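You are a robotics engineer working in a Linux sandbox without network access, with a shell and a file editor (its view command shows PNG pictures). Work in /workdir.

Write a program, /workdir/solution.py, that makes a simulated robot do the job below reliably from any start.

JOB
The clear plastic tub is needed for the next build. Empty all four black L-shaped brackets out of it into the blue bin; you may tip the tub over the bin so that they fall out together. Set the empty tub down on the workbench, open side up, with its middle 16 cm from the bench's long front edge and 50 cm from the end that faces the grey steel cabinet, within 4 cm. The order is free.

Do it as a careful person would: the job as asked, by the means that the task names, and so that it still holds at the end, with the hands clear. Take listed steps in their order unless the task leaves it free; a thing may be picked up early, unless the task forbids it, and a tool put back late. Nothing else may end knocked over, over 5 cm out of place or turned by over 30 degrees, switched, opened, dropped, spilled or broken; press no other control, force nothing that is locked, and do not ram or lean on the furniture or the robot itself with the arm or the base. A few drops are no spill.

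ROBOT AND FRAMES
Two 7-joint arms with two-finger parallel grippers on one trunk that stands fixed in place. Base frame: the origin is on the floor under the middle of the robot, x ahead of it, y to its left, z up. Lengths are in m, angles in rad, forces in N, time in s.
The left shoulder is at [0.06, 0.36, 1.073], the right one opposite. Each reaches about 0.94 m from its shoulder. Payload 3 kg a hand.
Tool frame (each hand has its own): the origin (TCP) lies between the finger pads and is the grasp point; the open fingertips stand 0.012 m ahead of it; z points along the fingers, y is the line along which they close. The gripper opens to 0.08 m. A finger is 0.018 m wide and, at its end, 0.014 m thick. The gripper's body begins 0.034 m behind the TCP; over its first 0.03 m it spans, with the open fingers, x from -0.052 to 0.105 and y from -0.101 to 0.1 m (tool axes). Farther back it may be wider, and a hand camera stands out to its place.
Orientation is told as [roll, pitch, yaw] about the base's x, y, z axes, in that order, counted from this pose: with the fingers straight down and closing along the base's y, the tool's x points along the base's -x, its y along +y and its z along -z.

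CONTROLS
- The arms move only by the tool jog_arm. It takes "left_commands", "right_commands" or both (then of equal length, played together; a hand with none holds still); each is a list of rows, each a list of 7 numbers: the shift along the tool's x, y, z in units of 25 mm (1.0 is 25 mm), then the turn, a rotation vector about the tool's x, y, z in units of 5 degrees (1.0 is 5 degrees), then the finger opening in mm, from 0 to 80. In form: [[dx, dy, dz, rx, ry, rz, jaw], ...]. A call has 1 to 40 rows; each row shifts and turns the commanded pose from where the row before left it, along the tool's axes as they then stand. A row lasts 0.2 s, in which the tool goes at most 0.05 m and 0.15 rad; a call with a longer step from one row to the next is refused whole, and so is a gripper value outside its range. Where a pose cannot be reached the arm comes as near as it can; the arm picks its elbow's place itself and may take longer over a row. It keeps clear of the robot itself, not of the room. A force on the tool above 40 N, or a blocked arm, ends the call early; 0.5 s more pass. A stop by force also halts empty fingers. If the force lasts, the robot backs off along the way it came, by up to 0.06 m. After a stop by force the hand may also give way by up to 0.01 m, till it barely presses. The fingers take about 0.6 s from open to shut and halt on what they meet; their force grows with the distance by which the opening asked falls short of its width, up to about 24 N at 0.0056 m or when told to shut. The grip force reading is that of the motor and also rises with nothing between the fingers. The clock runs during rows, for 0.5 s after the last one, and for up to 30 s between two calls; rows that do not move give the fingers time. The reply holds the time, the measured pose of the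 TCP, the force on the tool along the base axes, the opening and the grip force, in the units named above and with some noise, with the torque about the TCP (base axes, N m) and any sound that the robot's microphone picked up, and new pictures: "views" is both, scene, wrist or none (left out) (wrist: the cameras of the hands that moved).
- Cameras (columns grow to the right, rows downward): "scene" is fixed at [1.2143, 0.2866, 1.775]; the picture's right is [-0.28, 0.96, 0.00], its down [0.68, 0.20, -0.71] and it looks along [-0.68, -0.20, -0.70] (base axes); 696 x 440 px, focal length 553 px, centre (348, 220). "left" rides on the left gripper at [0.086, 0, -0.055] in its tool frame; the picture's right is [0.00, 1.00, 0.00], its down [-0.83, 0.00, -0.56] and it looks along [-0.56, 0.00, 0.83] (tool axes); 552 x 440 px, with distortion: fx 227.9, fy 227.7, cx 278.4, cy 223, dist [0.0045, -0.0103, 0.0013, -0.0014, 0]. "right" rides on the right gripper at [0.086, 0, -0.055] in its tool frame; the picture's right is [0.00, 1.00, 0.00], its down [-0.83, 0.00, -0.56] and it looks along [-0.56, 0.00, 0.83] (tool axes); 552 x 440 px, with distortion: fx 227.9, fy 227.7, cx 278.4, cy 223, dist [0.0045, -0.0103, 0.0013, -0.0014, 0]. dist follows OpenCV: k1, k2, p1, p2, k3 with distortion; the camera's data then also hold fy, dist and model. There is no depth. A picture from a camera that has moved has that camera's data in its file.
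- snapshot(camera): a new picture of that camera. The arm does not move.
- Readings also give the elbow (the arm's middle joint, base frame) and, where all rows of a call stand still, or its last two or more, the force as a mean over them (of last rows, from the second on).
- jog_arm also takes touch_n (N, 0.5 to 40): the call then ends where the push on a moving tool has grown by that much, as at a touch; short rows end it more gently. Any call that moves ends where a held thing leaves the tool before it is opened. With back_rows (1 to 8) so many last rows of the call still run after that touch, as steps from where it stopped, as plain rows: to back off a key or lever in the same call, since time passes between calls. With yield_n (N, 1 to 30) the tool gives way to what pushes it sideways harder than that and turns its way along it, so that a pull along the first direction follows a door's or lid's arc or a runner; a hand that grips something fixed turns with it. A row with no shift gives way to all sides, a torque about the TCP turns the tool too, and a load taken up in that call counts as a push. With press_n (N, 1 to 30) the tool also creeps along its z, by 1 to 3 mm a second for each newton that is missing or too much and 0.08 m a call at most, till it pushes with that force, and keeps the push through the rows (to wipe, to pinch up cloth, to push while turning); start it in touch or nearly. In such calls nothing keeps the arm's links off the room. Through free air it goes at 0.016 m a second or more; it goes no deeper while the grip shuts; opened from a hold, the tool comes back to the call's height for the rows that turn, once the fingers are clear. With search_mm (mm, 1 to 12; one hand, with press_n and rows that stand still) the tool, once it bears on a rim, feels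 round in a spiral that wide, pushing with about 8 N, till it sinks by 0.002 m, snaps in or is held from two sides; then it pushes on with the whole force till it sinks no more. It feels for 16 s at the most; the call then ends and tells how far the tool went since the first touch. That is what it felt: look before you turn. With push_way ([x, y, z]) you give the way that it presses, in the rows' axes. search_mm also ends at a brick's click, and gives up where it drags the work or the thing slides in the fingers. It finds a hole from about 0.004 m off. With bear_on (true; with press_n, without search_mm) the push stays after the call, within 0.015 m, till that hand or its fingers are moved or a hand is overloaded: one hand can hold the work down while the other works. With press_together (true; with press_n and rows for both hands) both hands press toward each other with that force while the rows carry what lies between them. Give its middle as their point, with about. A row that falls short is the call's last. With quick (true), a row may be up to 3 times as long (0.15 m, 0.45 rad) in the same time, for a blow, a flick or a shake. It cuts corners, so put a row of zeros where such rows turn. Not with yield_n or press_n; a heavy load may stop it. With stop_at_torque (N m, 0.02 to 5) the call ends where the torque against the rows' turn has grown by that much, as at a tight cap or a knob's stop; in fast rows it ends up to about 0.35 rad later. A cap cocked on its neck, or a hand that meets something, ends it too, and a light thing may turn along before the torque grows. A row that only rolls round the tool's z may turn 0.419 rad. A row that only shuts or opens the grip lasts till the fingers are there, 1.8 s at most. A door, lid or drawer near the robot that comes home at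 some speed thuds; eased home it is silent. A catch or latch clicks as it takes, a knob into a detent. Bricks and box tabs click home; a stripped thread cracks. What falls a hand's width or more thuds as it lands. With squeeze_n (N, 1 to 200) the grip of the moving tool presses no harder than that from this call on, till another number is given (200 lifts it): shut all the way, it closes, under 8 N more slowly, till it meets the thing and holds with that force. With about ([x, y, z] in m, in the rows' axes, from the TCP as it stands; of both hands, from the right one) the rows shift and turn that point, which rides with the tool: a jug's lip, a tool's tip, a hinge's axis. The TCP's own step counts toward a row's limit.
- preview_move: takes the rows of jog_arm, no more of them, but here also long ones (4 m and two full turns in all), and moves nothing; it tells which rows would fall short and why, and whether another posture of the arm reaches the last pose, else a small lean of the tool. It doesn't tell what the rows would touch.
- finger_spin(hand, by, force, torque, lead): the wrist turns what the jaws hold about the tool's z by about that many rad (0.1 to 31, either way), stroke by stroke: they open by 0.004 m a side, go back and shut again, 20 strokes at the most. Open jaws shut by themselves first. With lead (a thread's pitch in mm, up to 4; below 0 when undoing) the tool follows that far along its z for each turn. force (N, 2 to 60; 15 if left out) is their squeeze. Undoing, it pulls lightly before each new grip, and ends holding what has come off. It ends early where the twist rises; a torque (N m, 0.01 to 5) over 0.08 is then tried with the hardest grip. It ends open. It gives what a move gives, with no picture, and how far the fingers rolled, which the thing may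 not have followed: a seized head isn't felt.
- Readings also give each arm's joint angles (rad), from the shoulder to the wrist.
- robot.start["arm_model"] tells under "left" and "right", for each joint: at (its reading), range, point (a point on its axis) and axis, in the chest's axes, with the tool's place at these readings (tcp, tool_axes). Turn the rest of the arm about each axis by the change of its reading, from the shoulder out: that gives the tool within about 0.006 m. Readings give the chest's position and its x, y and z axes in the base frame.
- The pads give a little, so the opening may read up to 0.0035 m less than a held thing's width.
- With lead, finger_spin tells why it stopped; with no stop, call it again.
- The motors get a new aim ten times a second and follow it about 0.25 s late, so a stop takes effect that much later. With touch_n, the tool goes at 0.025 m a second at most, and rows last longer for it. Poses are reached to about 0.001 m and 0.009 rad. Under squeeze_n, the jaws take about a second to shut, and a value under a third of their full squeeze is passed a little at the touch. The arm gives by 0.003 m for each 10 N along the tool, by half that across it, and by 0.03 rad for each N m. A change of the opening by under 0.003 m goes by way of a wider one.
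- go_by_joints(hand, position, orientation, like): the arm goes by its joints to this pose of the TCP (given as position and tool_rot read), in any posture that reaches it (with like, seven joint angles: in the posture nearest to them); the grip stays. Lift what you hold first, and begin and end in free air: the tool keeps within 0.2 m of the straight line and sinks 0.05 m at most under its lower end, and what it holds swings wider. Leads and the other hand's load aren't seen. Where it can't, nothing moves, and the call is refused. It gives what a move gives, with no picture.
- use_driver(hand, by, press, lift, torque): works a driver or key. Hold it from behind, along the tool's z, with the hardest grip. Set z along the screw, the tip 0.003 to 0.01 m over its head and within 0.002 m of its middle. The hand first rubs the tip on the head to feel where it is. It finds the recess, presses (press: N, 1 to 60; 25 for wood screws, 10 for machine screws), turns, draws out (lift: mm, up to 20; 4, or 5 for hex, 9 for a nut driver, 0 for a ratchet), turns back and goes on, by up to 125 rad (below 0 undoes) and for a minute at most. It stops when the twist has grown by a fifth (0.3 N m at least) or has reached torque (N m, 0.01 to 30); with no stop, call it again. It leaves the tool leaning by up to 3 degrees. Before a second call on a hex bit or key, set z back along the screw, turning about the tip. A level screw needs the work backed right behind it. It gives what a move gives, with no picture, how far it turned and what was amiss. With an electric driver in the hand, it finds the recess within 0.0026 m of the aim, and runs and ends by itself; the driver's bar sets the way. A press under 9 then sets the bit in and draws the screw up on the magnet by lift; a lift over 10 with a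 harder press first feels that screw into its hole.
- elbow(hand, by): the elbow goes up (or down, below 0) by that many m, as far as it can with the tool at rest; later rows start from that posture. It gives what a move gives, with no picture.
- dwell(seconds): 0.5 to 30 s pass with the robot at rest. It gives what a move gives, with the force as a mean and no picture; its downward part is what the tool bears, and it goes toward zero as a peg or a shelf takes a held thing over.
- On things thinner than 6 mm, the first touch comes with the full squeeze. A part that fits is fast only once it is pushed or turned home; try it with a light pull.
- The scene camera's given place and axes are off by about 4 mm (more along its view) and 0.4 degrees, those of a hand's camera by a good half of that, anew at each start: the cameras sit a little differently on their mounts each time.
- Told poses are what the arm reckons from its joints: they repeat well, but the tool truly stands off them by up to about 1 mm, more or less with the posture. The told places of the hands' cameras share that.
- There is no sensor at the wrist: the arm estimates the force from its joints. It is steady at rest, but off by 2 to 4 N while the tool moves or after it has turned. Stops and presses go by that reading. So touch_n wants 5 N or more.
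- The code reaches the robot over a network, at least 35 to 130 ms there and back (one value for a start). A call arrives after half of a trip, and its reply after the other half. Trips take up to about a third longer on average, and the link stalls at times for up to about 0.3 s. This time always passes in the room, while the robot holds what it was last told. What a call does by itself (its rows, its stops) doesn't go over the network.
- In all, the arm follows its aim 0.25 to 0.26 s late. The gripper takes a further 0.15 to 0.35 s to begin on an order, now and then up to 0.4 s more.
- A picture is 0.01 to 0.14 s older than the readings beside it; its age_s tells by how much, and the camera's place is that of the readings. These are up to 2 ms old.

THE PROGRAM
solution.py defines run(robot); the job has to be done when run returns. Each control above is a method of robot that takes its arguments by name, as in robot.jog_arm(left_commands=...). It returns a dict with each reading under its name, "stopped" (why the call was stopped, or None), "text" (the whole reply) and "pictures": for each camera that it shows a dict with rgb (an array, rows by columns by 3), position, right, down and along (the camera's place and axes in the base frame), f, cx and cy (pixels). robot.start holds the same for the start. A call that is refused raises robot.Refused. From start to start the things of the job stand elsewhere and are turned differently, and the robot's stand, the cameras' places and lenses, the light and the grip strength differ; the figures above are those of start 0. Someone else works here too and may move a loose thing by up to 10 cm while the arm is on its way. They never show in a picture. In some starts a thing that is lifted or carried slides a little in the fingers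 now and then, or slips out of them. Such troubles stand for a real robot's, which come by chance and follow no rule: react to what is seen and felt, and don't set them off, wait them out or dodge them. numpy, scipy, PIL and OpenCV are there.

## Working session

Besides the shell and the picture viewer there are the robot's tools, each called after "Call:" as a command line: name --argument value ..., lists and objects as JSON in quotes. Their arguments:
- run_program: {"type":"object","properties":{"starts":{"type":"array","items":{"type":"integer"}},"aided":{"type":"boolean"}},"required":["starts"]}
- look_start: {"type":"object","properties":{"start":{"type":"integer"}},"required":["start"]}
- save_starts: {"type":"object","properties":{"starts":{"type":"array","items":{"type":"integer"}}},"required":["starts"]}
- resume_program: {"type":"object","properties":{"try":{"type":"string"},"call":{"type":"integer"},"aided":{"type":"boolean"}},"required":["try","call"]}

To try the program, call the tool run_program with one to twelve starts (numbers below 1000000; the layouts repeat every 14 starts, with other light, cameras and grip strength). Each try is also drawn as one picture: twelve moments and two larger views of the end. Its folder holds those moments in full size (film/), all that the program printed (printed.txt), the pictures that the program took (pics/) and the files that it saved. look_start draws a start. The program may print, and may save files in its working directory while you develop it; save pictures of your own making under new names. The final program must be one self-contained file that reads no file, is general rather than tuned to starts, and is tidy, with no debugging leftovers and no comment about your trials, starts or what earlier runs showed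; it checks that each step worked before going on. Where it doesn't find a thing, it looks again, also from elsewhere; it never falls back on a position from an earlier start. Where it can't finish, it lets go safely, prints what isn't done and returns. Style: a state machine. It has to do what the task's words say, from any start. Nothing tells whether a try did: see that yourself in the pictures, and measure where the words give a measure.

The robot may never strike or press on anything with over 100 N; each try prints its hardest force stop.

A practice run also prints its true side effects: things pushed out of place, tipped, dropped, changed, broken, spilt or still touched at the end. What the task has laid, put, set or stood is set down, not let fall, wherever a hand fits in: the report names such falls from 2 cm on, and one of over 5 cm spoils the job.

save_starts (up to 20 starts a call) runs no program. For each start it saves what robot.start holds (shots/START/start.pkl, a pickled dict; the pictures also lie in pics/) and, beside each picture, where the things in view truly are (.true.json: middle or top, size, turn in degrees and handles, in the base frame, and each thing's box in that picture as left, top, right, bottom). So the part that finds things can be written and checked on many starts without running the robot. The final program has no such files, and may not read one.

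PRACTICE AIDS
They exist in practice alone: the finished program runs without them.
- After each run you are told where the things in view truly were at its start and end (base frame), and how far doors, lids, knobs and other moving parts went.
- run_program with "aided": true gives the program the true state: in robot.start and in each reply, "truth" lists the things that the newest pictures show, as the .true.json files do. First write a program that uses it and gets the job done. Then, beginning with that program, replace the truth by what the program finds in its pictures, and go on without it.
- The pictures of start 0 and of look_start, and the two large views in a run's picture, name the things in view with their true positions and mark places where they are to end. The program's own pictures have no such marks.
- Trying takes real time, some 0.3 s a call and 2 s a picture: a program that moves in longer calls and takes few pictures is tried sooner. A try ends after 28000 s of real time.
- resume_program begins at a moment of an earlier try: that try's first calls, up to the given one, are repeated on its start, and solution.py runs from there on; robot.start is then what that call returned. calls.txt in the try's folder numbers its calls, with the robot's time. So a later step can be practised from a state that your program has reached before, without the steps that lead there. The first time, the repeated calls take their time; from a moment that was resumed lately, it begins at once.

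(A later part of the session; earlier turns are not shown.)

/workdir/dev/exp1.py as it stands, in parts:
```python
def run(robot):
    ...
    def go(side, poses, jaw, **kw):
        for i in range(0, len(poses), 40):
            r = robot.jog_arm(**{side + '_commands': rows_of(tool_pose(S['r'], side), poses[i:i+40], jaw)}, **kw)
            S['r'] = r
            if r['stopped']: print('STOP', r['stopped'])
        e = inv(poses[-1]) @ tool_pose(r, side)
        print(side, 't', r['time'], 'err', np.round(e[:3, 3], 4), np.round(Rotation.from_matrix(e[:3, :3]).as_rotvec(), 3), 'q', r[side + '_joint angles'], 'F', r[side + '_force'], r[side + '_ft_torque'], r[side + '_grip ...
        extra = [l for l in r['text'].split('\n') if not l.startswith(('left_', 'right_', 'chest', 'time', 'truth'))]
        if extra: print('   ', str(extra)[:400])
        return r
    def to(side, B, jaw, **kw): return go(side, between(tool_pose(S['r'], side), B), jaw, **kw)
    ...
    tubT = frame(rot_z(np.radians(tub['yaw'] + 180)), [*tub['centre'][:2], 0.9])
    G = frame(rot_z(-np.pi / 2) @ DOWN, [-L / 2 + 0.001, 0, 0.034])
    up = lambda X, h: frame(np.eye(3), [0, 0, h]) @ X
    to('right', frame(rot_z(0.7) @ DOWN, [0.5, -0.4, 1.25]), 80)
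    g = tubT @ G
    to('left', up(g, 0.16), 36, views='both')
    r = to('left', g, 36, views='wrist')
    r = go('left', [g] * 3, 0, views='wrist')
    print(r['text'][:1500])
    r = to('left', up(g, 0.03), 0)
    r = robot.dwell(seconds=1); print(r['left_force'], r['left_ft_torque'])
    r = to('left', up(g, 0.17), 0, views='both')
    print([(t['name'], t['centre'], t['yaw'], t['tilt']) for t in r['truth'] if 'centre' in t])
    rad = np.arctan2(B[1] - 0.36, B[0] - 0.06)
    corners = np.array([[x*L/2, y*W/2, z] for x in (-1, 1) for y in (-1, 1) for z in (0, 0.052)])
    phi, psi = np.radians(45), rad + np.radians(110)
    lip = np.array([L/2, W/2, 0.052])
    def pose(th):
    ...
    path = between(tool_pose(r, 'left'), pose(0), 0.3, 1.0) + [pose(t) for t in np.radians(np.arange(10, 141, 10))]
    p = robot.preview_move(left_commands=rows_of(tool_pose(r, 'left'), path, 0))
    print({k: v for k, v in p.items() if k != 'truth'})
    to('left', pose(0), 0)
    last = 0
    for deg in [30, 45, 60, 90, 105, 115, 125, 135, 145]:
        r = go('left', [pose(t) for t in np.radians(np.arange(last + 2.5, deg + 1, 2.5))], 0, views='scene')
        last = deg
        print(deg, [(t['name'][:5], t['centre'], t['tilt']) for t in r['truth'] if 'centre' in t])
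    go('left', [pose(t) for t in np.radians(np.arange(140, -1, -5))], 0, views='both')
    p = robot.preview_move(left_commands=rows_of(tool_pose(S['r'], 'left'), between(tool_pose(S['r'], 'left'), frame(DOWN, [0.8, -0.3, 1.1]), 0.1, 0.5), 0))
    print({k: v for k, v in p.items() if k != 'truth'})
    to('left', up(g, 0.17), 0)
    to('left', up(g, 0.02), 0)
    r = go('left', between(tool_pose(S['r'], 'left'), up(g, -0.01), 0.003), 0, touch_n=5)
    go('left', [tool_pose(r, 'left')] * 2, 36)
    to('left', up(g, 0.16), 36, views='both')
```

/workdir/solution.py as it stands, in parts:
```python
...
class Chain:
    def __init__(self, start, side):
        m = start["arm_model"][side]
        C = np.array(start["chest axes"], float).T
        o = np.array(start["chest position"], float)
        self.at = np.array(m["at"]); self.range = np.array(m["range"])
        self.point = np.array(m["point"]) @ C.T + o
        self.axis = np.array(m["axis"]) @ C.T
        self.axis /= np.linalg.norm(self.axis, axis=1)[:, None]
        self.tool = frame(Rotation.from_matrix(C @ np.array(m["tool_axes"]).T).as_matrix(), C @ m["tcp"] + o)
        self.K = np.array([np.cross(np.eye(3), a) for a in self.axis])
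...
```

View /workdir/view/m.png

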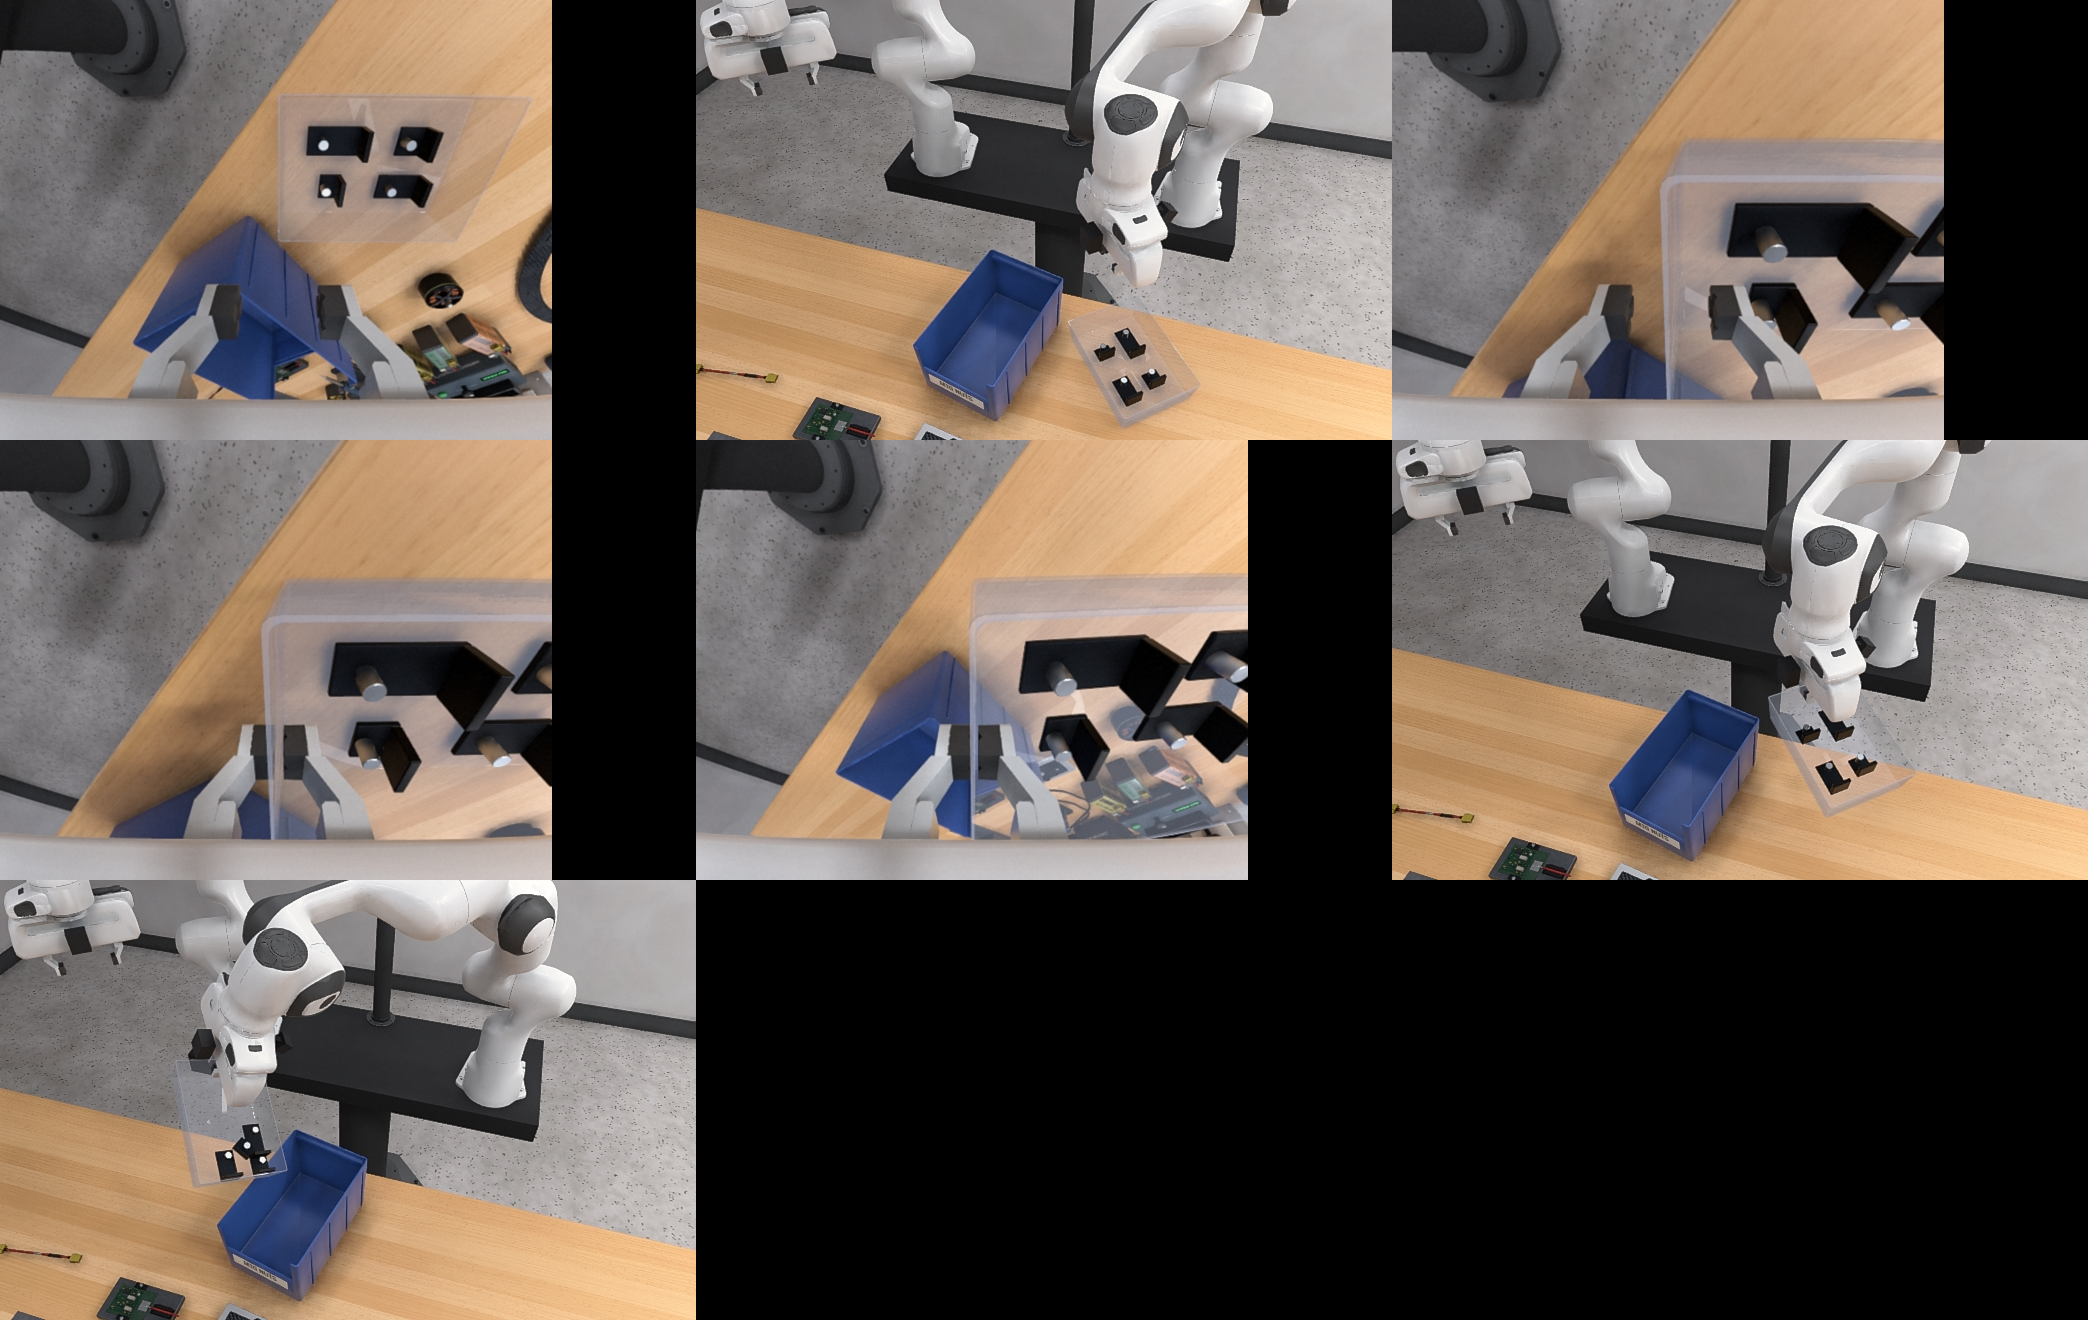

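```bash
cd /workdir/dev && python3 - <<'EOF'
s=open('exp1.py').read()
s=s.replace("[(t['name'][:5], t['centre'], t['tilt']) for t in r['truth'] if 'centre' in t]","[(t['name'][:4], t['centre'], t.get('tilt')) for t in r['truth'] if 'bracket' in t['name'] or 'tub' in t['name']]")
s=s.replace("        if extra: print('   ', str(extra)[:400])\n","        extra = [l for l in extra if 'joints allow' not in l]\n        if extra: print('   ', str(extra)[:400])\n")
s=s.replace("    print(r['text'][:1500])\n","")
s=s.replace(", 'elb', r[side+'_elbow']","")
open('exp1.py','w').write(s)
EOF
cat kin.py exp1.py > ../solution.py
```

```text
(no output)
```

Call:
run_program --starts '[0]' --aided true

```text
start 0: the program ran to its end; ended at 47 s after 25 calls; force stops 0; side effects: none; picture: runs/004_start0/film.png
truly, at the start (base frame, m): short camera bracket middle [0.692, 0.337, 0.917], turned -140.0 degrees; parts bin middle [0.713, 0.057, 0.962], turned 78.0 degrees; long camera bracket middle [0.631, 0.285, 0.917], turned -140.0 degrees; tiny camera bracket middle [0.665, 0.245, 0.917], turned -140.0 degrees; medium camera bracket middle [0.726, 0.297, 0.917], turned -140.0 degrees; clear parts tub middle [0.678, 0.292, 0.926], turned -140.0 degrees; workbench front strip top [0.69, 0.07, 0.9], turned -90.0 degrees
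truly, at the end (base frame, m): short camera bracket middle [0.629, 0.06, 0.917], turned 2.0 degrees; parts bin middle [0.713, 0.057, 0.962], turned 78.0 degrees; long camera bracket middle [0.746, 0.02, 0.917], turned 78.0 degrees; tiny camera bracket middle [0.658, 0.051, 0.916], turned 180.0 degrees; medium camera bracket middle [0.722, 0.056, 0.919], turned -149.0 degrees; clear parts tub middle [0.677, 0.29, 0.926], turned -140.0 degrees; workbench front strip top [0.69, 0.07, 0.9], turned -90.0 degrees; brushless motor middle [0.92, 0.24, 0.923], turned -90.0 degrees; carbon motor plate middle [0.92, 0.05, 0.921], turned -97.0 degrees; assembly jig middle [0.92, 0.05, 0.91], turned -97.0 degrees
truly, parts that move: shrink sleeve slides from -12 (shut) to 76 (open) mm: -0 at the start, -0 to -0 on the way, -0 at the end
, 0.916], 90), ('medi', [0.722, 0.056, 0.919], 90), ('clea', [0.695, 0.101, 1.168], 129)]
left t 29.6 err [-0.0004 -0.0002  0.0003] [-0.005  0.002  0.003] q [-0.56, 0.517, 0.593, 1.977, 1.857, 1.998, -1.513] F [2.9, -3.3, 0.1] [-0.34, 0.21, -0.21] 0.0028 24.6
135 [('shor', [0.629, 0.06, 0.917], 0), ('long', [0.746, 0.02, 0.917], 0), ('tiny', [0.658, 0.051, 0.916], 90), ('medi', [0.722, 0.056, 0.919], 90), ('clea', [0.697, 0.122, 1.16], 139)]
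left t 31.0 err [-0.0003 -0.0002 -0.0002] [ 0.004 -0.001  0.001] q [-0.574, 0.653, 0.602, 1.96, 1.881, 2.122, -1.548] F [2.7, -3.6, -0.7] [-0.34, 0.2, -0.07] 0.0028 24.5
145 [('shor', [0.629, 0.06, 0.917], 0), ('long', [0.746, 0.02, 0.917], 0), ('tiny', [0.658, 0.051, 0.916], 90), ('medi', [0.722, 0.056, 0.919], 90), ('clea', [0.698, 0.141, 1.147], 149)]
left t 37.6 err [ 0.     -0.0004  0.0003] [-0.007 -0.002 -0.002] q [0.513, 0.644, 0.333, 1.148, -0.208, 1.379, -0.047] F [3.3, -1.1, 3.6] [0.1, 0.45, 0.12] 0.0028 24.3
{'stopped': None, 'text': 'left hand would fall short: row 1, 2, 3 (row 1: the arm is stretched; short by 0.045 m and 0.14 rad; no clear posture reaches the last pose from here)', 'left hand would fall short': 'row 1, 2, 3 (row 1: the arm is stretched; short by 0.045 m and 0.14 rad; no clear posture reaches the last pose from here)', 'pictures': {}}
left t 40.0 err [-0.0001  0.0018 -0.0006] [0.007 0.003 0.003] q [0.054, 0.014, 0.182, 1.962, 0.002, 1.171, -0.641] F [2.4, -1.8, 2.1] [0.13, 0.49, 0.06] 0.0028 24.2
left t 41.4 err [-0.0008 -0.0009  0.    ] [-0.005  0.002  0.003] q [0.068, 0.18, 0.176, 2.164, -0.052, 0.798, -0.599] F [1.8, -1.7, 3.3] [0.19, 0.23, 0.06] 0.0028 24.0
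STOP stopped in row 9 (left hand): the force on the tool changed by as much as was asked; the commanded pose now lies on the row's line, as far along as the tool got
left t 43.8 err [ 0.0004  0.0008 -0.0104] [-0.019  0.004  0.   ] q [0.073, 0.211, 0.169, 2.182, -0.079, 0.744, -0.576] F [0.2, 0.8, 0.0] [0.0, -0.36, 0.02] 0.0038 23.7
    ["stopped in row 9 (left hand): the force on the tool changed by as much as was asked; the commanded pose now lies on the row's line, as far along as the tool got"]
left t 45.2 err [ 0.0001 -0.0001  0.0004] [ 0.021 -0.001 -0.   ] q [0.065, 0.216, 0.175, 2.175, -0.056, 0.757, -0.597] F [0.2, -0.1, -0.8] [-0.06, 0.07, -0.02] 0.0359 0.1
left t 46.8 err [ 0.0006 -0.0002  0.0003] [-0.    -0.002 -0.002] q [0.058, 0.01, 0.18, 1.997, -0.002, 1.133, -0.632] F [-0.1, -0.8, -2.2] [-0.02, -0.1, -0.04] 0.0359 0.1
```

View /workdir/view/m.png

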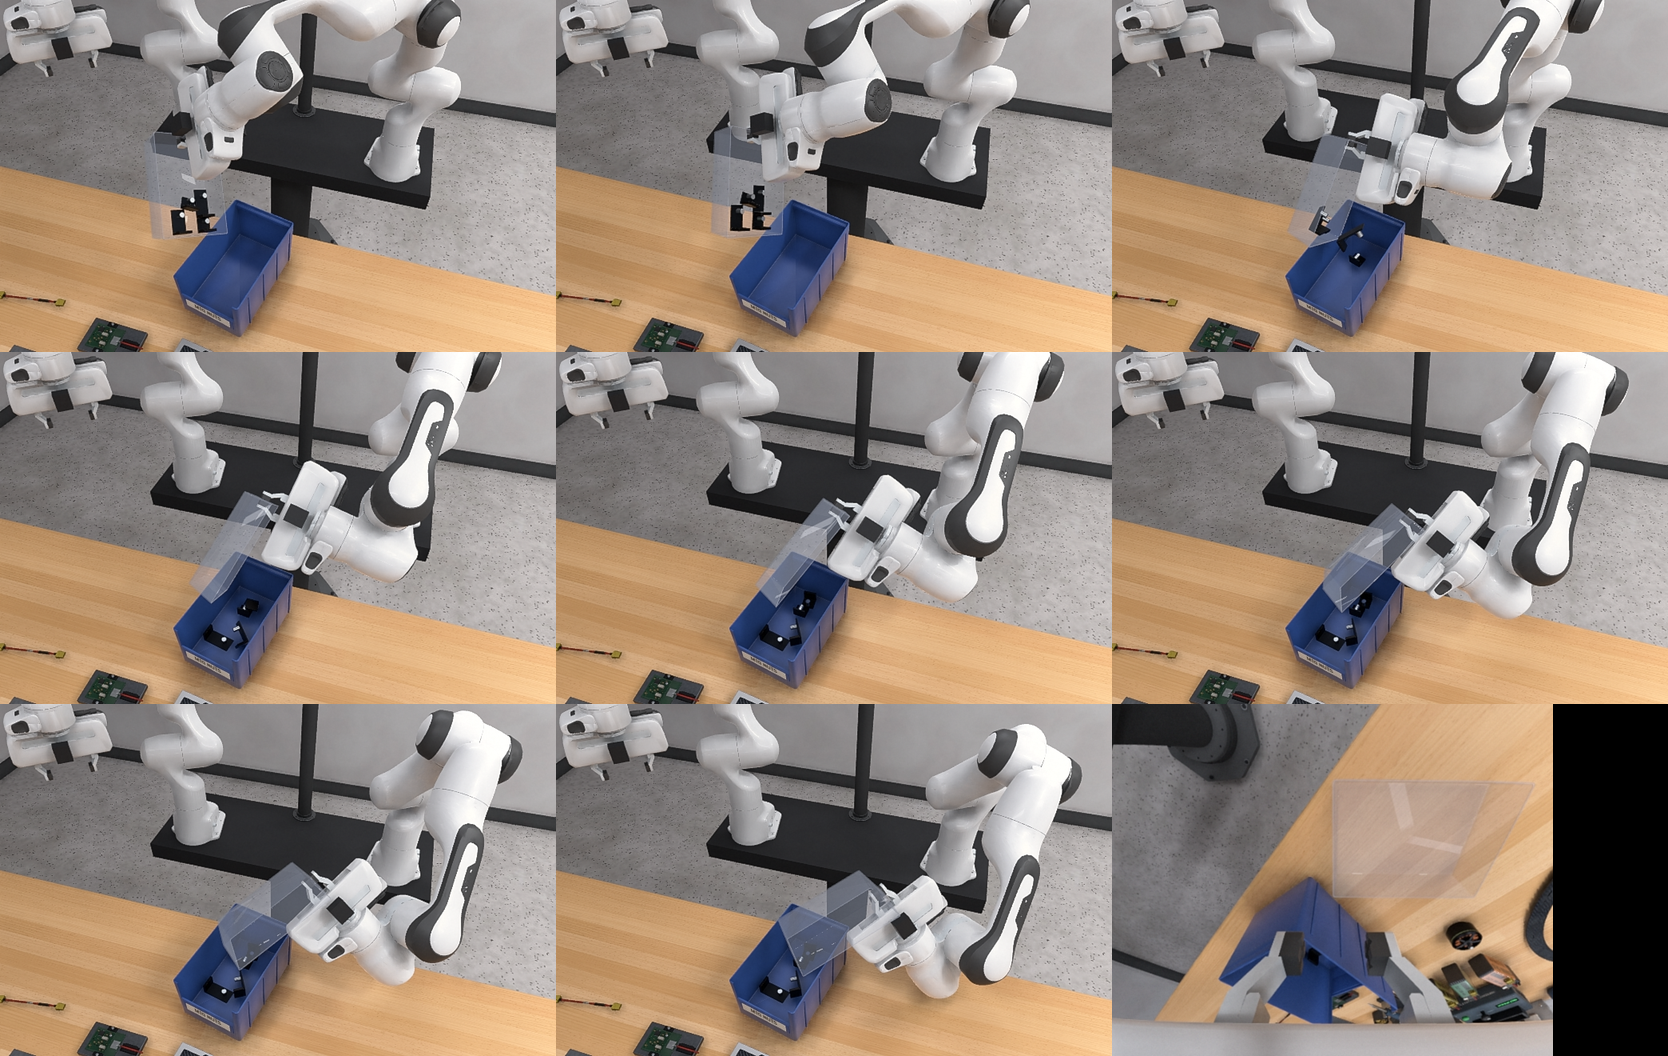

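```bash
cd /workdir/dev && cat > p1_geometry.py <<'EOF'
import cv2
import numpy as np
from scipy import ndimage, optimize
from scipy.spatial.transform import Rotation

# Known things, in m. A box's frame lies in the middle of its underside, x along its length.
BENCH_Z = 0.90
TUB = np.array([0.200, 0.145, 0.052])
TUB_DRAFT = np.radians(5.5)
BIN = np.array([0.235, 0.150, 0.125])       # +x is the end with the low wall
BIN_LOW_WALL = 0.065
GOAL_FROM_FRONT, GOAL_FROM_END = 0.16, 0.50
WORK_DEPTH = 0.29                           # the bench's front strip; tools lie behind it

SIDES = ("left", "right")
DOWN = np.diag([-1.0, 1.0, -1.0])
HOVER = 0.16
PINCH_DEPTH = 0.018
JAW_WALL = 36


# ---------------------------------------------------------------- geometry

def rot(axis, angle):
    return Rotation.from_rotvec(np.asarray(axis, float) * angle).as_matrix()


def rot_x(a):
    c, s = np.cos(a), np.sin(a)
    return np.array([[1, 0, 0], [0, c, -s], [0, s, c]])


def rot_y(a):
    c, s = np.cos(a), np.sin(a)
    return np.array([[c, 0, s], [0, 1, 0], [-s, 0, c]])


def rot_z(a):
    c, s = np.cos(a), np.sin(a)
    return np.array([[c, -s, 0], [s, c, 0], [0, 0, 1]])


def rotvec(R):
    return Rotation.from_matrix(R).as_rotvec()


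def frame(R, p):
    T = np.eye(4)
    T[:3, :3], T[:3, 3] = R, p
    return T


def on_bench(x, y, yaw):
    return frame(rot_z(yaw), [x, y, BENCH_Z])


def inv(T):
    return np.linalg.inv(T)


def apply(T, points):
    """Points (n, 3) moved by one pose or by a stack of poses."""
    return np.asarray(points) @ np.swapaxes(T[..., :3, :3], -1, -2) + T[..., None, :3, 3]


def raised(T, height):
    return frame(T[:3, :3], T[:3, 3] + [0, 0, height])


def wrap(angle, period=2 * np.pi):
    return (angle + period / 2) % period - period / 2


def heading(v):
    return np.arctan2(v[1], v[0])


def outline(length, width, z, n):
    """4 n points round a level rectangle."""
    c = np.array([[1, 1], [-1, 1], [-1, -1], [1, -1], [1, 1]]) * [length / 2, width / 2]
    xy = np.vstack([np.linspace(a, b, n, endpoint=False) for a, b in zip(c, c[1:])])
    return np.column_stack([xy, np.full(len(xy), z)])


def box_distance(T, size, points):
    """Distance of points from a solid box; negative inside."""
    d = np.abs((points - T[:3, 3]) @ T[:3, :3] - [0, 0, size[2] / 2]) - np.asarray(size) / 2
    return np.linalg.norm(np.maximum(d, 0), axis=-1) + np.minimum(d.max(axis=-1), 0)


def blend(A, B, n, yaw=0.0):
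    """n poses from A to B, of whose turn `yaw` is made about the vertical."""
    s = np.arange(1, n + 1)[:, None] / n
    rest = rotvec(A[:3, :3].T @ rot_z(-yaw) @ B[:3, :3])
    path = np.tile(np.eye(4), (n, 1, 1))
    path[:, :3, :3] = (Rotation.from_rotvec(s * [0, 0, yaw]).as_matrix() @ A[:3, :3]
                       @ Rotation.from_rotvec(s * rest).as_matrix())
    path[:, :3, 3] = A[:3, 3] + s * (B[:3, 3] - A[:3, 3])
    return path


def resample(start, path, step, turn):
    """The path from `start` on, cut so that no step exceeds `step` (m) or `turn` (rad)."""
    poses = []
    for T in path:
        size = max(np.linalg.norm(T[:3, 3] - start[:3, 3]) / step,
                   np.linalg.norm(rotvec(start[:3, :3].T @ T[:3, :3])) / turn)
        poses.extend(blend(start, T, max(1, int(np.ceil(size)))))
        start = T
    return poses


def rows_along(start, path, jaw):
    rows = []
    for T in path:
        D = inv(start) @ T
        rows.append([float(v) for v in (*(D[:3, 3] / 0.025), *(np.degrees(rotvec(D[:3, :3])) / 5), jaw)])
        start = T
    return rows


TUB_FLOOR = TUB[:2] - 2 * TUB[2] * np.tan(TUB_DRAFT)
TUB_POINTS = np.vstack([outline(*TUB, 16), outline(*TUB_FLOOR, 0, 16)])

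# Balls (x, y, z, radius; tool frame) that enclose the hand, its camera and the wrist.
HAND = np.array([[0, y, -0.064, 0.033] for y in np.linspace(-0.075, 0.075, 7)]
                + [[-0.03, 0, -0.06, 0.03], [0.085, 0, -0.065, 0.035], [0.05, 0, -0.09, 0.035],
                   [0, 0.035, -0.025, 0.015], [0, -0.035, -0.025, 0.015], [0, 0, -0.12, 0.055],
                   [0, 0, -0.17, 0.075], [0, 0, -0.22, 0.07], [0, 0, -0.26, 0.06]])
FOREARM_RADIUS = 0.075


class Chain:
    """Kinematics of one arm, for many postures at once."""

    def __init__(self, start, side):
        model = start["arm_model"][side]
        C = np.array(start["chest axes"], float).T
        chest = np.array(start["chest position"], float)
        self.at, self.range = np.array(model["at"]), np.array(model["range"])
        self.point = np.array(model["point"]) @ C.T + chest
        self.axis = np.array(model["axis"]) @ C.T
        self.axis /= np.linalg.norm(self.axis, axis=1)[:, None]
        self.cross = np.array([np.cross(np.eye(3), a) for a in self.axis])
        tool_axes = Rotation.from_matrix(C @ np.array(model["tool_axes"]).T).as_matrix()
        self.tool = frame(tool_axes, C @ model["tcp"] + chest)
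        self.shoulder = self.point[1]
        self.roll_sign = -np.sign(self.axis[6] @ tool_axes[:, 2])

    def forward(self, q):
        R, t = np.tile(np.eye(3), (len(q), 1, 1)), np.zeros((len(q), 3))
        points, axes = np.empty((2, len(q), 7, 3))
        for j, K in enumerate(self.cross):
            points[:, j], axes[:, j] = R @ self.point[j] + t, R @ self.axis[j]
            d = (q[:, j] - self.at[j])[:, None, None]
            R = R @ (np.eye(3) + np.sin(d) * K + (1 - np.cos(d)) * (K @ K))
            t = points[:, j] - R @ self.point[j]
        return R @ self.tool[:3, :3], R @ self.tool[:3, 3] + t, points, axes

    def solve(self, q, poses, steps=5):
        """Postures near q that reach the poses, their errors and their joints' places."""
        low, high = self.range[:, 0] + 0.03, self.range[:, 1] - 0.03
        for k in range(steps + 1):
            R, p, points, axes = self.forward(q)
            D = poses[:, :3, :3] @ R.transpose(0, 2, 1)
            error = np.hstack([poses[:, :3, 3] - p, 0.3 * Rotation.from_matrix(D).as_rotvec()])
            if k == steps:
                return q, np.linalg.norm(error, axis=1), points
            Jt = np.concatenate([np.cross(axes, p[:, None] - points), 0.3 * axes], axis=2)
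            outward = (Jt @ error[..., None])[..., 0] * (q - (low + high) / 2) > 0
            weight = np.where(outward, np.clip(np.minimum(q - low, high - q) / 0.4, 0.01, 1), 1.0)
            W = Jt * weight[..., None]
            dq = (W @ np.linalg.solve(Jt.transpose(0, 2, 1) @ W + 1e-4 * np.eye(6), error[..., None]))[..., 0]
            dq *= np.minimum(1, 0.3 / (np.abs(dq).max(axis=1) + 1e-9))[:, None]
            q = np.clip(q + dq, low, high)

    def swing(self, q, A, B, n=14):
        """A path between two about upright poses that turns the way the wrist has room for."""
        yaw = heading(B[:3, 1]) - heading(A[:3, 1])
        carried = heading(B[:3, 3] - self.shoulder) - heading(A[:3, 3] - self.shoulder)
        to_middle = carried + self.roll_sign * (self.range[6].mean() - q[6])
        return blend(A, B, n, to_middle + wrap(yaw - to_middle))

    def spare_reach(self, poses):
        """Rough reach to spare (m) at about upright poses."""
        flange = poses[..., :3, 3] - 0.207 * poses[..., :3, 2]
        return 0.80 - np.linalg.norm(flange - self.shoulder, axis=-1)
EOF
cat > p2_planning.py <<'EOF'


# ---------------------------------------------------------------- planning

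class World:
    """What is known of the bench and the things on it."""

    def __init__(self):
        self.bench = None       # at the front corner by the cabinet; x to the back, y along the edge
        self.bin = None
        self.tub = None
        self.in_the_way = np.empty((0, 3))

    @property
    def goal(self):
        return apply(self.bench, [[GOAL_FROM_FRONT, GOAL_FROM_END, 0]])[0]

    def depth(self, points):
        """How far points lie behind the bench's front edge."""
        return (points - self.bench[:3, 3]) @ self.bench[:3, 0]

    def clearance(self, centres, radii):
        """Least gap between balls (..., n, 3) and the bin, the bench and the tools on it."""
        height, depth = centres[..., 2] - BENCH_Z, self.depth(centres)
        gaps = [box_distance(self.bin, BIN, centres), np.maximum(height, -depth),
                np.maximum(height - 0.05, WORK_DEPTH + 0.02 - depth),
                np.maximum(height - 0.15, WORK_DEPTH + 0.14 - depth)]
        return (np.min(gaps, axis=0) - radii).min(axis=-1)

    def hand_clearance(self, poses):
        return self.clearance(apply(poses, HAND[:, :3]), HAND[:, 3])

    def room_for_tub(self, poses):
        """Least gap round a tub that stands at each of the poses."""
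        rim = apply(poses, outline(*TUB, 8))
        depth = self.depth(rim)
        room = np.minimum(box_distance(self.bin, BIN, rim), WORK_DEPTH + 0.02 - depth).min(axis=-1)
        room = np.minimum(room, depth.min(axis=-1) + 0.03)
        if len(self.in_the_way):
            room = np.minimum(room, box_distance(np.eye(4), TUB, apply(inv(poses), self.in_the_way)).min(axis=-1))
        return room


def rate_paths(chain, q, paths, world):
    """Follows paths (n, k, 4, 4) from posture q: the least margin of each and its last posture.

    A margin of 1 is ample; below 0 the path is out of reach or collides."""
    q = np.broadcast_to(q, (len(paths), 7))
    margin = np.minimum(1.0, (world.hand_clearance(paths).min(axis=1) - 0.005) / 0.03)
    for k in range(paths.shape[1]):
        q, error, joints = chain.solve(q, paths[:, k])
        forearm = joints[:, 4:5] + np.linspace(0, 0.8, 5)[:, None] * (joints[:, 3:4] - joints[:, 4:5])
        joint_room = np.minimum(q - chain.range[:, 0], chain.range[:, 1] - q).min(axis=1)
        stretch = np.linalg.norm(joints[:, 4] - chain.shoulder, axis=1)
        margin = np.min([margin, (world.clearance(forearm, FOREARM_RADIUS) - 0.01) / 0.04,
                         (joint_room - 0.06) / 0.3, (0.716 - stretch) / 0.03, (0.003 - error) / 0.001], axis=0)
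    return margin, q


def wall_pinches(offsets=(0.0,)):
    """Tool poses in the tub's frame that pinch one of its walls from above."""
    pinches = []
    for wall in range(4):
        out = TUB[wall % 2] / 2 - 0.0015 - PINCH_DEPTH * np.tan(TUB_DRAFT)
        for offset in offsets:
            for flip in (1, -1):
                R = rot_z(wall * np.pi / 2)
                pinches.append(frame(R @ rot_y(TUB_DRAFT) @ rot_z(flip * np.pi / 2) @ DOWN,
                                     R @ [out, offset, TUB[2] - PINCH_DEPTH]))
    return np.array(pinches)


def reach_down(chain, q, start, target):
    """From `start` to above `target` and down to it."""
    above = raised(target, HOVER)
    return np.concatenate([chain.swing(q, start, above), blend(above, target, 4)])


TIP_ANGLES = np.radians(np.arange(0, 126, 7.8))
TIP_DIP = 0.04


def tipping(world, pinch, lean, way, shift):
    """Tool poses that tip the held tub over a far corner, and how deep that corner dips into the bin.

    The tub's low side lies `lean` off the direction away from the hand; it tips toward the heading
    `way`, its lip `shift` along the bin from the middle."""
    away = np.round(heading(-pinch[:3, 3]) / (np.pi / 2)) * np.pi / 2
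    low = away + lean
    lip = np.array([np.sign(np.cos(low)) * TUB[0] / 2, np.sign(np.sin(low)) * TUB[1] / 2, TUB[2]])
    forward = world.bin[:3, :3].T @ [np.cos(way), np.sin(way), 0]
    aim = apply(world.bin, [[shift - 0.01 - 0.015 * forward[0], 0.012 * forward[1], 0]])[0]
    tubs = np.tile(np.eye(4), (len(TIP_ANGLES), 1, 1))
    tubs[:, :3, :3] = [rot_z(way) @ rot_y(a) @ rot_z(-low) for a in TIP_ANGLES]
    tubs[:, :3, 3] = aim - tubs[:, :3, :3] @ lip

    # Nothing leaves a tub that is tilted a little, so it starts over the bin's middle.
    early = np.clip(1 - TIP_ANGLES / np.radians(55), 0, 1)
    tubs[:, :2, 3] += early[:, None] * (world.bin[:2, 3] - tubs[0, :2, 3])

    local = apply(inv(world.bin) @ tubs, TUB_POINTS)
    inset = (BIN[:2] / 2 - np.abs(local[..., :2])).min(axis=-1)
    dip = np.clip((inset - 0.022) * 4, 0, TIP_DIP + 0.018)
    lift = (BIN[2] + 0.018 - dip - local[..., 2]).max(axis=1)
    balls = apply(inv(world.bin) @ tubs @ pinch, HAND[:, :3])
    beside = np.linalg.norm(np.maximum(np.abs(balls[..., :2]) - BIN[:2] / 2, 0), axis=-1)
    keep = HAND[:, 3] + 0.025
    floor = np.where(beside < keep, BIN[2] + np.sqrt(np.maximum(keep ** 2 - beside ** 2, 0)), keep + 0.02)
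    lift = np.maximum(lift, (floor - balls[..., 2]).max(axis=1))
    tubs[:, 2, 3] += lift
    lip_height = apply(tubs, [lip])[:, 0, 2] - BENCH_Z
    leaving = (TIP_ANGLES > np.radians(80)) & (TIP_ANGLES < np.radians(112))
    return tubs @ pinch, BIN[2] - lip_height[leaving].mean()


def plan_pours(chain, q, start, pinch, world):
    """Ways (score, path to the bin, tipping path) to empty the held tub, the best first."""
    radial = heading(world.bin[:3, 3] - chain.shoulder)
    nearer = -np.sign(np.cos(heading(world.bin[:3, 0]) - radial))
    options = []
    for sign in (1, -1):
        for lean in np.radians([30, 45, 58]):
            for way in np.radians(np.arange(75, 151, 15)):
                for shift in (0.0, 0.035 * nearer):
                    tip, dip = tipping(world, pinch, sign * lean, radial + sign * way, shift)
                    tip = draw_in(chain, tip)
                    merit = dip / TIP_DIP - abs(lean - np.pi / 4) - 8 * abs(shift)
                    options.append((merit, chain.swing(q, start, tip[0]), tip))
    margins, _ = rate_paths(chain, q, np.array([np.concatenate(o[1:]) for o in options]), world)
    plans = [(merit + 1.5 * m, carry, tip) for m, (merit, carry, tip) in zip(margins, options) if m > 0]
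    return sorted(plans, key=lambda plan: -plan[0])


def draw_in(chain, tip):
    """The tipping path with its early part drawn toward the shoulder where the arm would stretch."""
    tip = tip.copy()
    inward = chain.shoulder[:2] - tip[:, :2, 3]
    inward /= np.linalg.norm(inward, axis=1)[:, None]
    allowed = 0.12 * np.clip((np.radians(62) - TIP_ANGLES) / np.radians(40), 0, 1)
    tip[:, :2, 3] += inward * np.clip(0.06 - chain.spare_reach(tip), 0, allowed)[:, None]
    return tip


def plan_places(chain, q, start, pinch, world, helper):
    """Ways (score, tub pose, path) to stand the held tub on its goal, else where the helper reaches it."""
    yaws = np.radians(np.arange(0, 360, 15))

    def feasible(tubs, merit, most):
        tools = tubs @ pinch
        merit = merit + np.minimum(world.room_for_tub(tubs) / 0.04, 1)
        usable = ((world.room_for_tub(tubs) > 0.012) & (chain.spare_reach(tools) > 0)
                  & (world.hand_clearance(tools) > 0.008) & np.isfinite(merit))
        merit = merit + np.minimum(chain.spare_reach(tools) / 0.05, 1) + np.minimum(world.hand_clearance(tools) / 0.03, 1)
        best = [i for i in np.argsort(-merit) if usable[i]][:most]
        if not best:
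            return []
        paths = np.array([reach_down(chain, q, start, tools[i]) for i in best])
        margins, ends = rate_paths(chain, q, paths, world)
        plans = [(merit[i] + m - 0.1 * abs(end[6] - q[6]), tubs[i], path)
                 for i, m, end, path in zip(best, margins, ends, paths) if m > 0]
        return sorted(plans, key=lambda plan: -plan[0])

    for miss in (0.0, 0.012, 0.025):
        if miss and chain.spare_reach(frame(DOWN, world.goal)) < 0:
            break
        spots = [world.goal[:2] + miss * np.array([np.cos(a), np.sin(a)]) for a in (yaws[::3] if miss else [0])]
        tubs = np.array([on_bench(*spot, yaw) for spot in spots for yaw in yaws])
        plans = feasible(tubs, np.zeros(len(tubs)), 60)
        if plans:
            return plans

    middle = (inv(world.bench) @ world.bin)[1, 3]
    spots = apply(world.bench, [[x, middle + y, 0] for x in np.arange(0.07, 0.21, 0.015)
                                for y in np.arange(-0.3, 0.301, 0.015)])
    tubs = np.array([on_bench(x, y, yaw) for x, y, _ in spots for yaw in yaws])
    tubs = tubs[(chain.spare_reach(tubs @ pinch) > 0)]
    tubs = tubs[world.room_for_tub(tubs) > 0.012]
    if not len(tubs):
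        return []
    takes = tubs[:, None] @ wall_pinches()
    ease = np.minimum(helper.spare_reach(takes) / 0.05, (world.hand_clearance(takes) - 0.005) / 0.03).max(axis=1)
    return feasible(tubs, np.where(ease > 0.2, 2 * np.minimum(ease, 1), -np.inf), 150)
EOF
cat > p4_machine.py <<'EOF'


# ---------------------------------------------------------------- the robot

class Trouble(Exception):
    """A step did not go as planned."""


class Arms:
    """The robot's controls in terms of tool poses, and its newest readings."""

    def __init__(self, robot):
        self.robot, self.reading = robot, robot.start
        self.chain = {side: Chain(robot.start, side) for side in SIDES}
        self.jaw = dict.fromkeys(SIDES, 80)

    def pose(self, side):
        R = Rotation.from_euler("xyz", self.reading[side + "_tool_rot"]).as_matrix()
        return frame(R @ DOWN, self.reading[side + "_position"])

    def joints(self, side):
        return np.array(self.reading[side + "_joint angles"], float)

    def width(self, side):
        return self.reading[side + "_grip_width"]

    def can_follow(self, side, path):
        path = list(path)[::-1][::int(np.ceil(len(path) / 40))][::-1]
        rows = rows_along(self.pose(side), path, self.jaw[side])
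        try:
            return "fall short" not in self.robot.preview_move(**{side + "_commands": rows})["text"]
        except self.robot.Refused:
            return False

    def follow(self, side, path, step=0.035, turn=0.12, **options):
        """Moves along the path; returns why it was stopped, or None."""
        poses = resample(self.pose(side), path, step, turn)
        for i in range(0, len(poses), 40):
            rows = rows_along(self.pose(side), poses[i:i + 40], self.jaw[side])
            self.reading = self.robot.jog_arm(**{side + "_commands": rows}, **options)
            if self.reading["stopped"]:
                return self.reading["stopped"]
        return None

    def move(self, side, path, **options):
        """Moves along the path and makes sure that its end was reached."""
        stopped = self.follow(side, path, **options)
        miss = np.linalg.norm(self.pose(side)[:3, 3] - path[-1][:3, 3])
        if stopped or miss > 0.012:
            raise Trouble(f"the {side} hand did not arrive: {stopped or 'out of reach'}")

    def travel(self, side, target, **options):
        self.move(side, self.chain[side].swing(self.joints(side), self.pose(side), target, 8), **options)

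    def grip(self, side, jaw):
        self.jaw[side] = jaw
        self.reading = self.robot.jog_arm(**{side + "_commands": [[0, 0, 0, 0, 0, 0, jaw]] * 2})

    def picture(self, camera):
        return self.robot.snapshot(camera=camera)["pictures"][camera]


CAMERA_IN_TOOL = np.array([0.086, 0.0, -0.055])


def viewpoint(eye, target, yaw=None):
    """The tool pose with its camera at `eye` and the target in the clear part of the picture."""
    d = np.asarray(target, float) - eye
    yaw = heading(d) if yaw is None else yaw
    slant = np.arctan2(d[0] * np.cos(yaw) + d[1] * np.sin(yaw), -d[2])
    R = rot_z(yaw) @ rot_y(np.radians(22) - slant) @ DOWN
    return frame(R, eye - R @ CAMERA_IN_TOOL)


def other(side):
    return SIDES[side == "left"]


REST = {side: viewpoint(np.array([0.42, 0.50 * s, 1.36]), [0.70, 0.12 * s, BENCH_Z])
        for side, s in zip(SIDES, (1, -1))}
EOF
cat > aided.py <<'EOF'

import pickle, time
def run(robot):
    arms = Arms(robot); w = World(); T = {}; log = []
    def upd(r):
        for t in r.get('truth', []): T[t['name']] = t
    def pose_of(t, d=0): return on_bench(*t['centre'][:2], np.radians(t['yaw'] + d))
    def look(tag, *cams):
        for c in cams:
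            r = robot.snapshot(camera=c); upd(r)
            log.append(dict(tag=tag, cam=c, pic=r['pictures'][c], truth=dict(T), fresh=[t['name'] for t in r['truth']], time=r['time'],
                            pose={s: arms.pose(s) for s in SIDES}, width={s: arms.width(s) for s in SIDES}))
        nb, nt = pose_of(T['parts bin'], -90), pose_of(T['clear parts tub'])
        if w.bin is not None and np.linalg.norm(nb - w.bin) > 0.004: print('  !! BIN MOVED', tag, np.round(w.bin[:2, 3], 3), T['parts bin']['centre'], T['parts bin']['yaw'])
        if w.tub is not None and held[0] is None and np.linalg.norm(nt[:3, 3] - w.tub[:3, 3]) > 0.006: print('  !! TUB MOVED', tag, np.round(w.tub[:2, 3], 3), T['clear parts tub']['centre'], T['clear parts tub']['yaw'])
        w.bin = nb
        if held[0] is None: w.tub = nt
        else:
            t = T['clear parts tub']; E = arms.pose(held[0]) @ inv(held[1])
            c = apply(E, [[0, 0, 0.026]])[0]
            d = arms.pose(held[0])[:3, :3].T @ (np.array(t['centre']) - c)
            print('  held', tag, 't', r['time'], 'off(tool,mm)', np.round(d * 1000), 'tilt', t.get('tilt'), 'exp', round(np.degrees(np.arccos(min(1, E[2, 2])))), 'w', arms.width(held[0]))
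    held = [None, None]
    try:
        upd(robot.start)
        arms.travel('right', viewpoint(np.array([0.48, -0.55, 1.33]), [0.66, -0.55, BENCH_Z])); look('end', 'right')
        arms.travel('right', REST['right']); 
        arms.travel('left', viewpoint(np.array([0.50, 0.22, 1.33]), [0.70, 0.22, BENCH_Z])); look('survey', 'left', 'right', 'scene')
        s = T['workbench front strip']['top']; w.bench = on_bench(s[0] - 0.14, s[1] - 0.84, 0)
        full = True
        for rnd in range(8):
            if not full and np.linalg.norm(w.tub[:2, 3] - w.goal[:2]) < 0.02: break
            t0 = time.process_time()
            best = []
            for side in (['left'] if full else SIDES):
                ch, q, A = arms.chain[side], arms.joints(side), arms.pose(side)
                P = wall_pinches()
                paths = np.array([reach_down(ch, q, A, w.tub @ p) for p in P])
                m, ends = rate_paths(ch, q, paths, w)
                for p, path, mi, qe in zip(P, paths, m, ends):
                    if mi <= 0: continue
                    if full:
                        pl = plan_pours(ch, qe, path[13], p, w)
                        if pl: best.append((pl[0][0] + 1.5 * mi, side, p, path))
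                    else: best.append((mi + 5 * (side == 'right') - 0.1 * abs(qe[6] - q[6]), side, p, path))
            best.sort(key=lambda b: -b[0])
            print('grasps', [(round(b[0], 2), b[1][0]) for b in best], 'cpu', round(time.process_time() - t0, 1))
            _, side, p, path = next(b for b in best if arms.can_follow(b[1], b[3]))
            if np.linalg.norm(arms.pose(other(side)) - REST[other(side)]) > 0.05: arms.travel(other(side), REST[other(side)])
            arms.jaw[side] = JAW_WALL
            arms.move(side, path[:14]); old = w.tub; look('hover', side)
            if np.linalg.norm(w.tub - old) > 0.03: continue
            g = w.tub @ p
            arms.move(side, [g], step=0.025); old = w.tub; look('down', side)
            if np.linalg.norm(w.tub - old) > 0.03:
                arms.move(side, [raised(g, HOVER)]); continue
            arms.grip(side, 0); held[:] = side, p
            print('closed', arms.width(side))
            def mv(path, tag, **kw):
                st = arms.follow(side, path, **kw)
                if st: print('  !! STOP', tag, st, [l for l in arms.reading['text'].split('\n') if 'heard' in l])
                look(tag, side, other(side))
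                if arms.width(side) < 0.001 or st:
                    print('  !! LOST', tag, arms.width(side), arms.pose(side)[:3, 3], [(n[:5], t['centre'], t.get('tilt')) for n, t in T.items() if 'bracket' in n or 'tub' in n])
                    arms.grip(side, 60); arms.move(side, [raised(arms.pose(side), 0.1)]); look('lost', side, 'scene')
                    print('  !! THEN', [(n[:5], t['centre'], t.get('tilt')) for n, t in T.items() if 'bracket' in n or 'tub' in n])
                    raise Trouble('lost')
            try:
                mv([raised(g, HOVER)], 'lift', step=0.025)
                ch = arms.chain[side]
                if full:
                    pl = plan_pours(ch, arms.joints(side), arms.pose(side), p, w)
                    k = next(i for i, x in enumerate(pl) if arms.can_follow(side, np.concatenate(x[1:])))
                    sc, carry, tip = pl[k]
                    print('pour', k, 'of', len(pl), 'score', round(sc, 2), 'lowest', round(apply(tip[12] @ inv(p), TUB_POINTS)[:, 2].min() - 1.025, 3))
                    mv(carry, 'carry', step=0.03)
                    mv(tip[:9], 'tip60', turn=0.07)
                    mv(tip[9:], 'tip125', turn=0.035)
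                    print('q', arms.joints(side))
                    mv(tip[::-1], 'untip', turn=0.14)
                    full = False
                t0 = time.process_time()
                pl = plan_places(ch, arms.joints(side), arms.pose(side), p, w, arms.chain[other(side)])
                k = next(i for i, x in enumerate(pl) if arms.can_follow(side, x[2]))
                sc, tub, path = pl[k]
                print('place', side, k, 'of', len(pl), 'score', round(sc, 2), np.round(tub[:2, 3], 3), 'goal', np.round(w.goal[:2], 3), 'cpu', round(time.process_time() - t0, 1))
                mv(path[:14], 'over', step=0.03)
                mv([raised(path[-1], 0.02)], 'low', step=0.025)
            except Trouble:
                held[0] = None; w.tub = pose_of(T['clear parts tub'])
                if T['clear parts tub'].get('tilt', 0) > 5 or T['clear parts tub']['centre'][2] > 0.93: return
                continue
            st = arms.follow(side, [raised(path[-1], -0.008)], step=0.003, touch_n=5)
            print('touch', bool(st), round(arms.pose(side)[2, 3] - path[-1][2, 3], 4))
            arms.grip(side, JAW_WALL); held[0] = None; w.tub = tub
            arms.move(side, [raised(path[-1], HOVER)], step=0.025); look('set', side)
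        arms.travel(side, viewpoint(np.array([*(w.bin[:2, 3] - [0.08, 0]), 1.28]), w.bin[:3, 3])); look('bin', side)
        arms.travel(side, REST[side]); look('final', 'left', 'right', 'scene')
        print('RESULT miss', round(np.linalg.norm(w.tub[:2, 3] - w.goal[:2]), 3), [np.round(apply(inv(w.bin), [t['centre']])[0], 3).tolist() for n, t in T.items() if 'bracket' in n])
    finally:
        pickle.dump(log, open('log.pkl', 'wb'))
EOF
cat p1_geometry.py p2_planning.py p4_machine.py aided.py > ../solution.py
```

```text
(no output)
```

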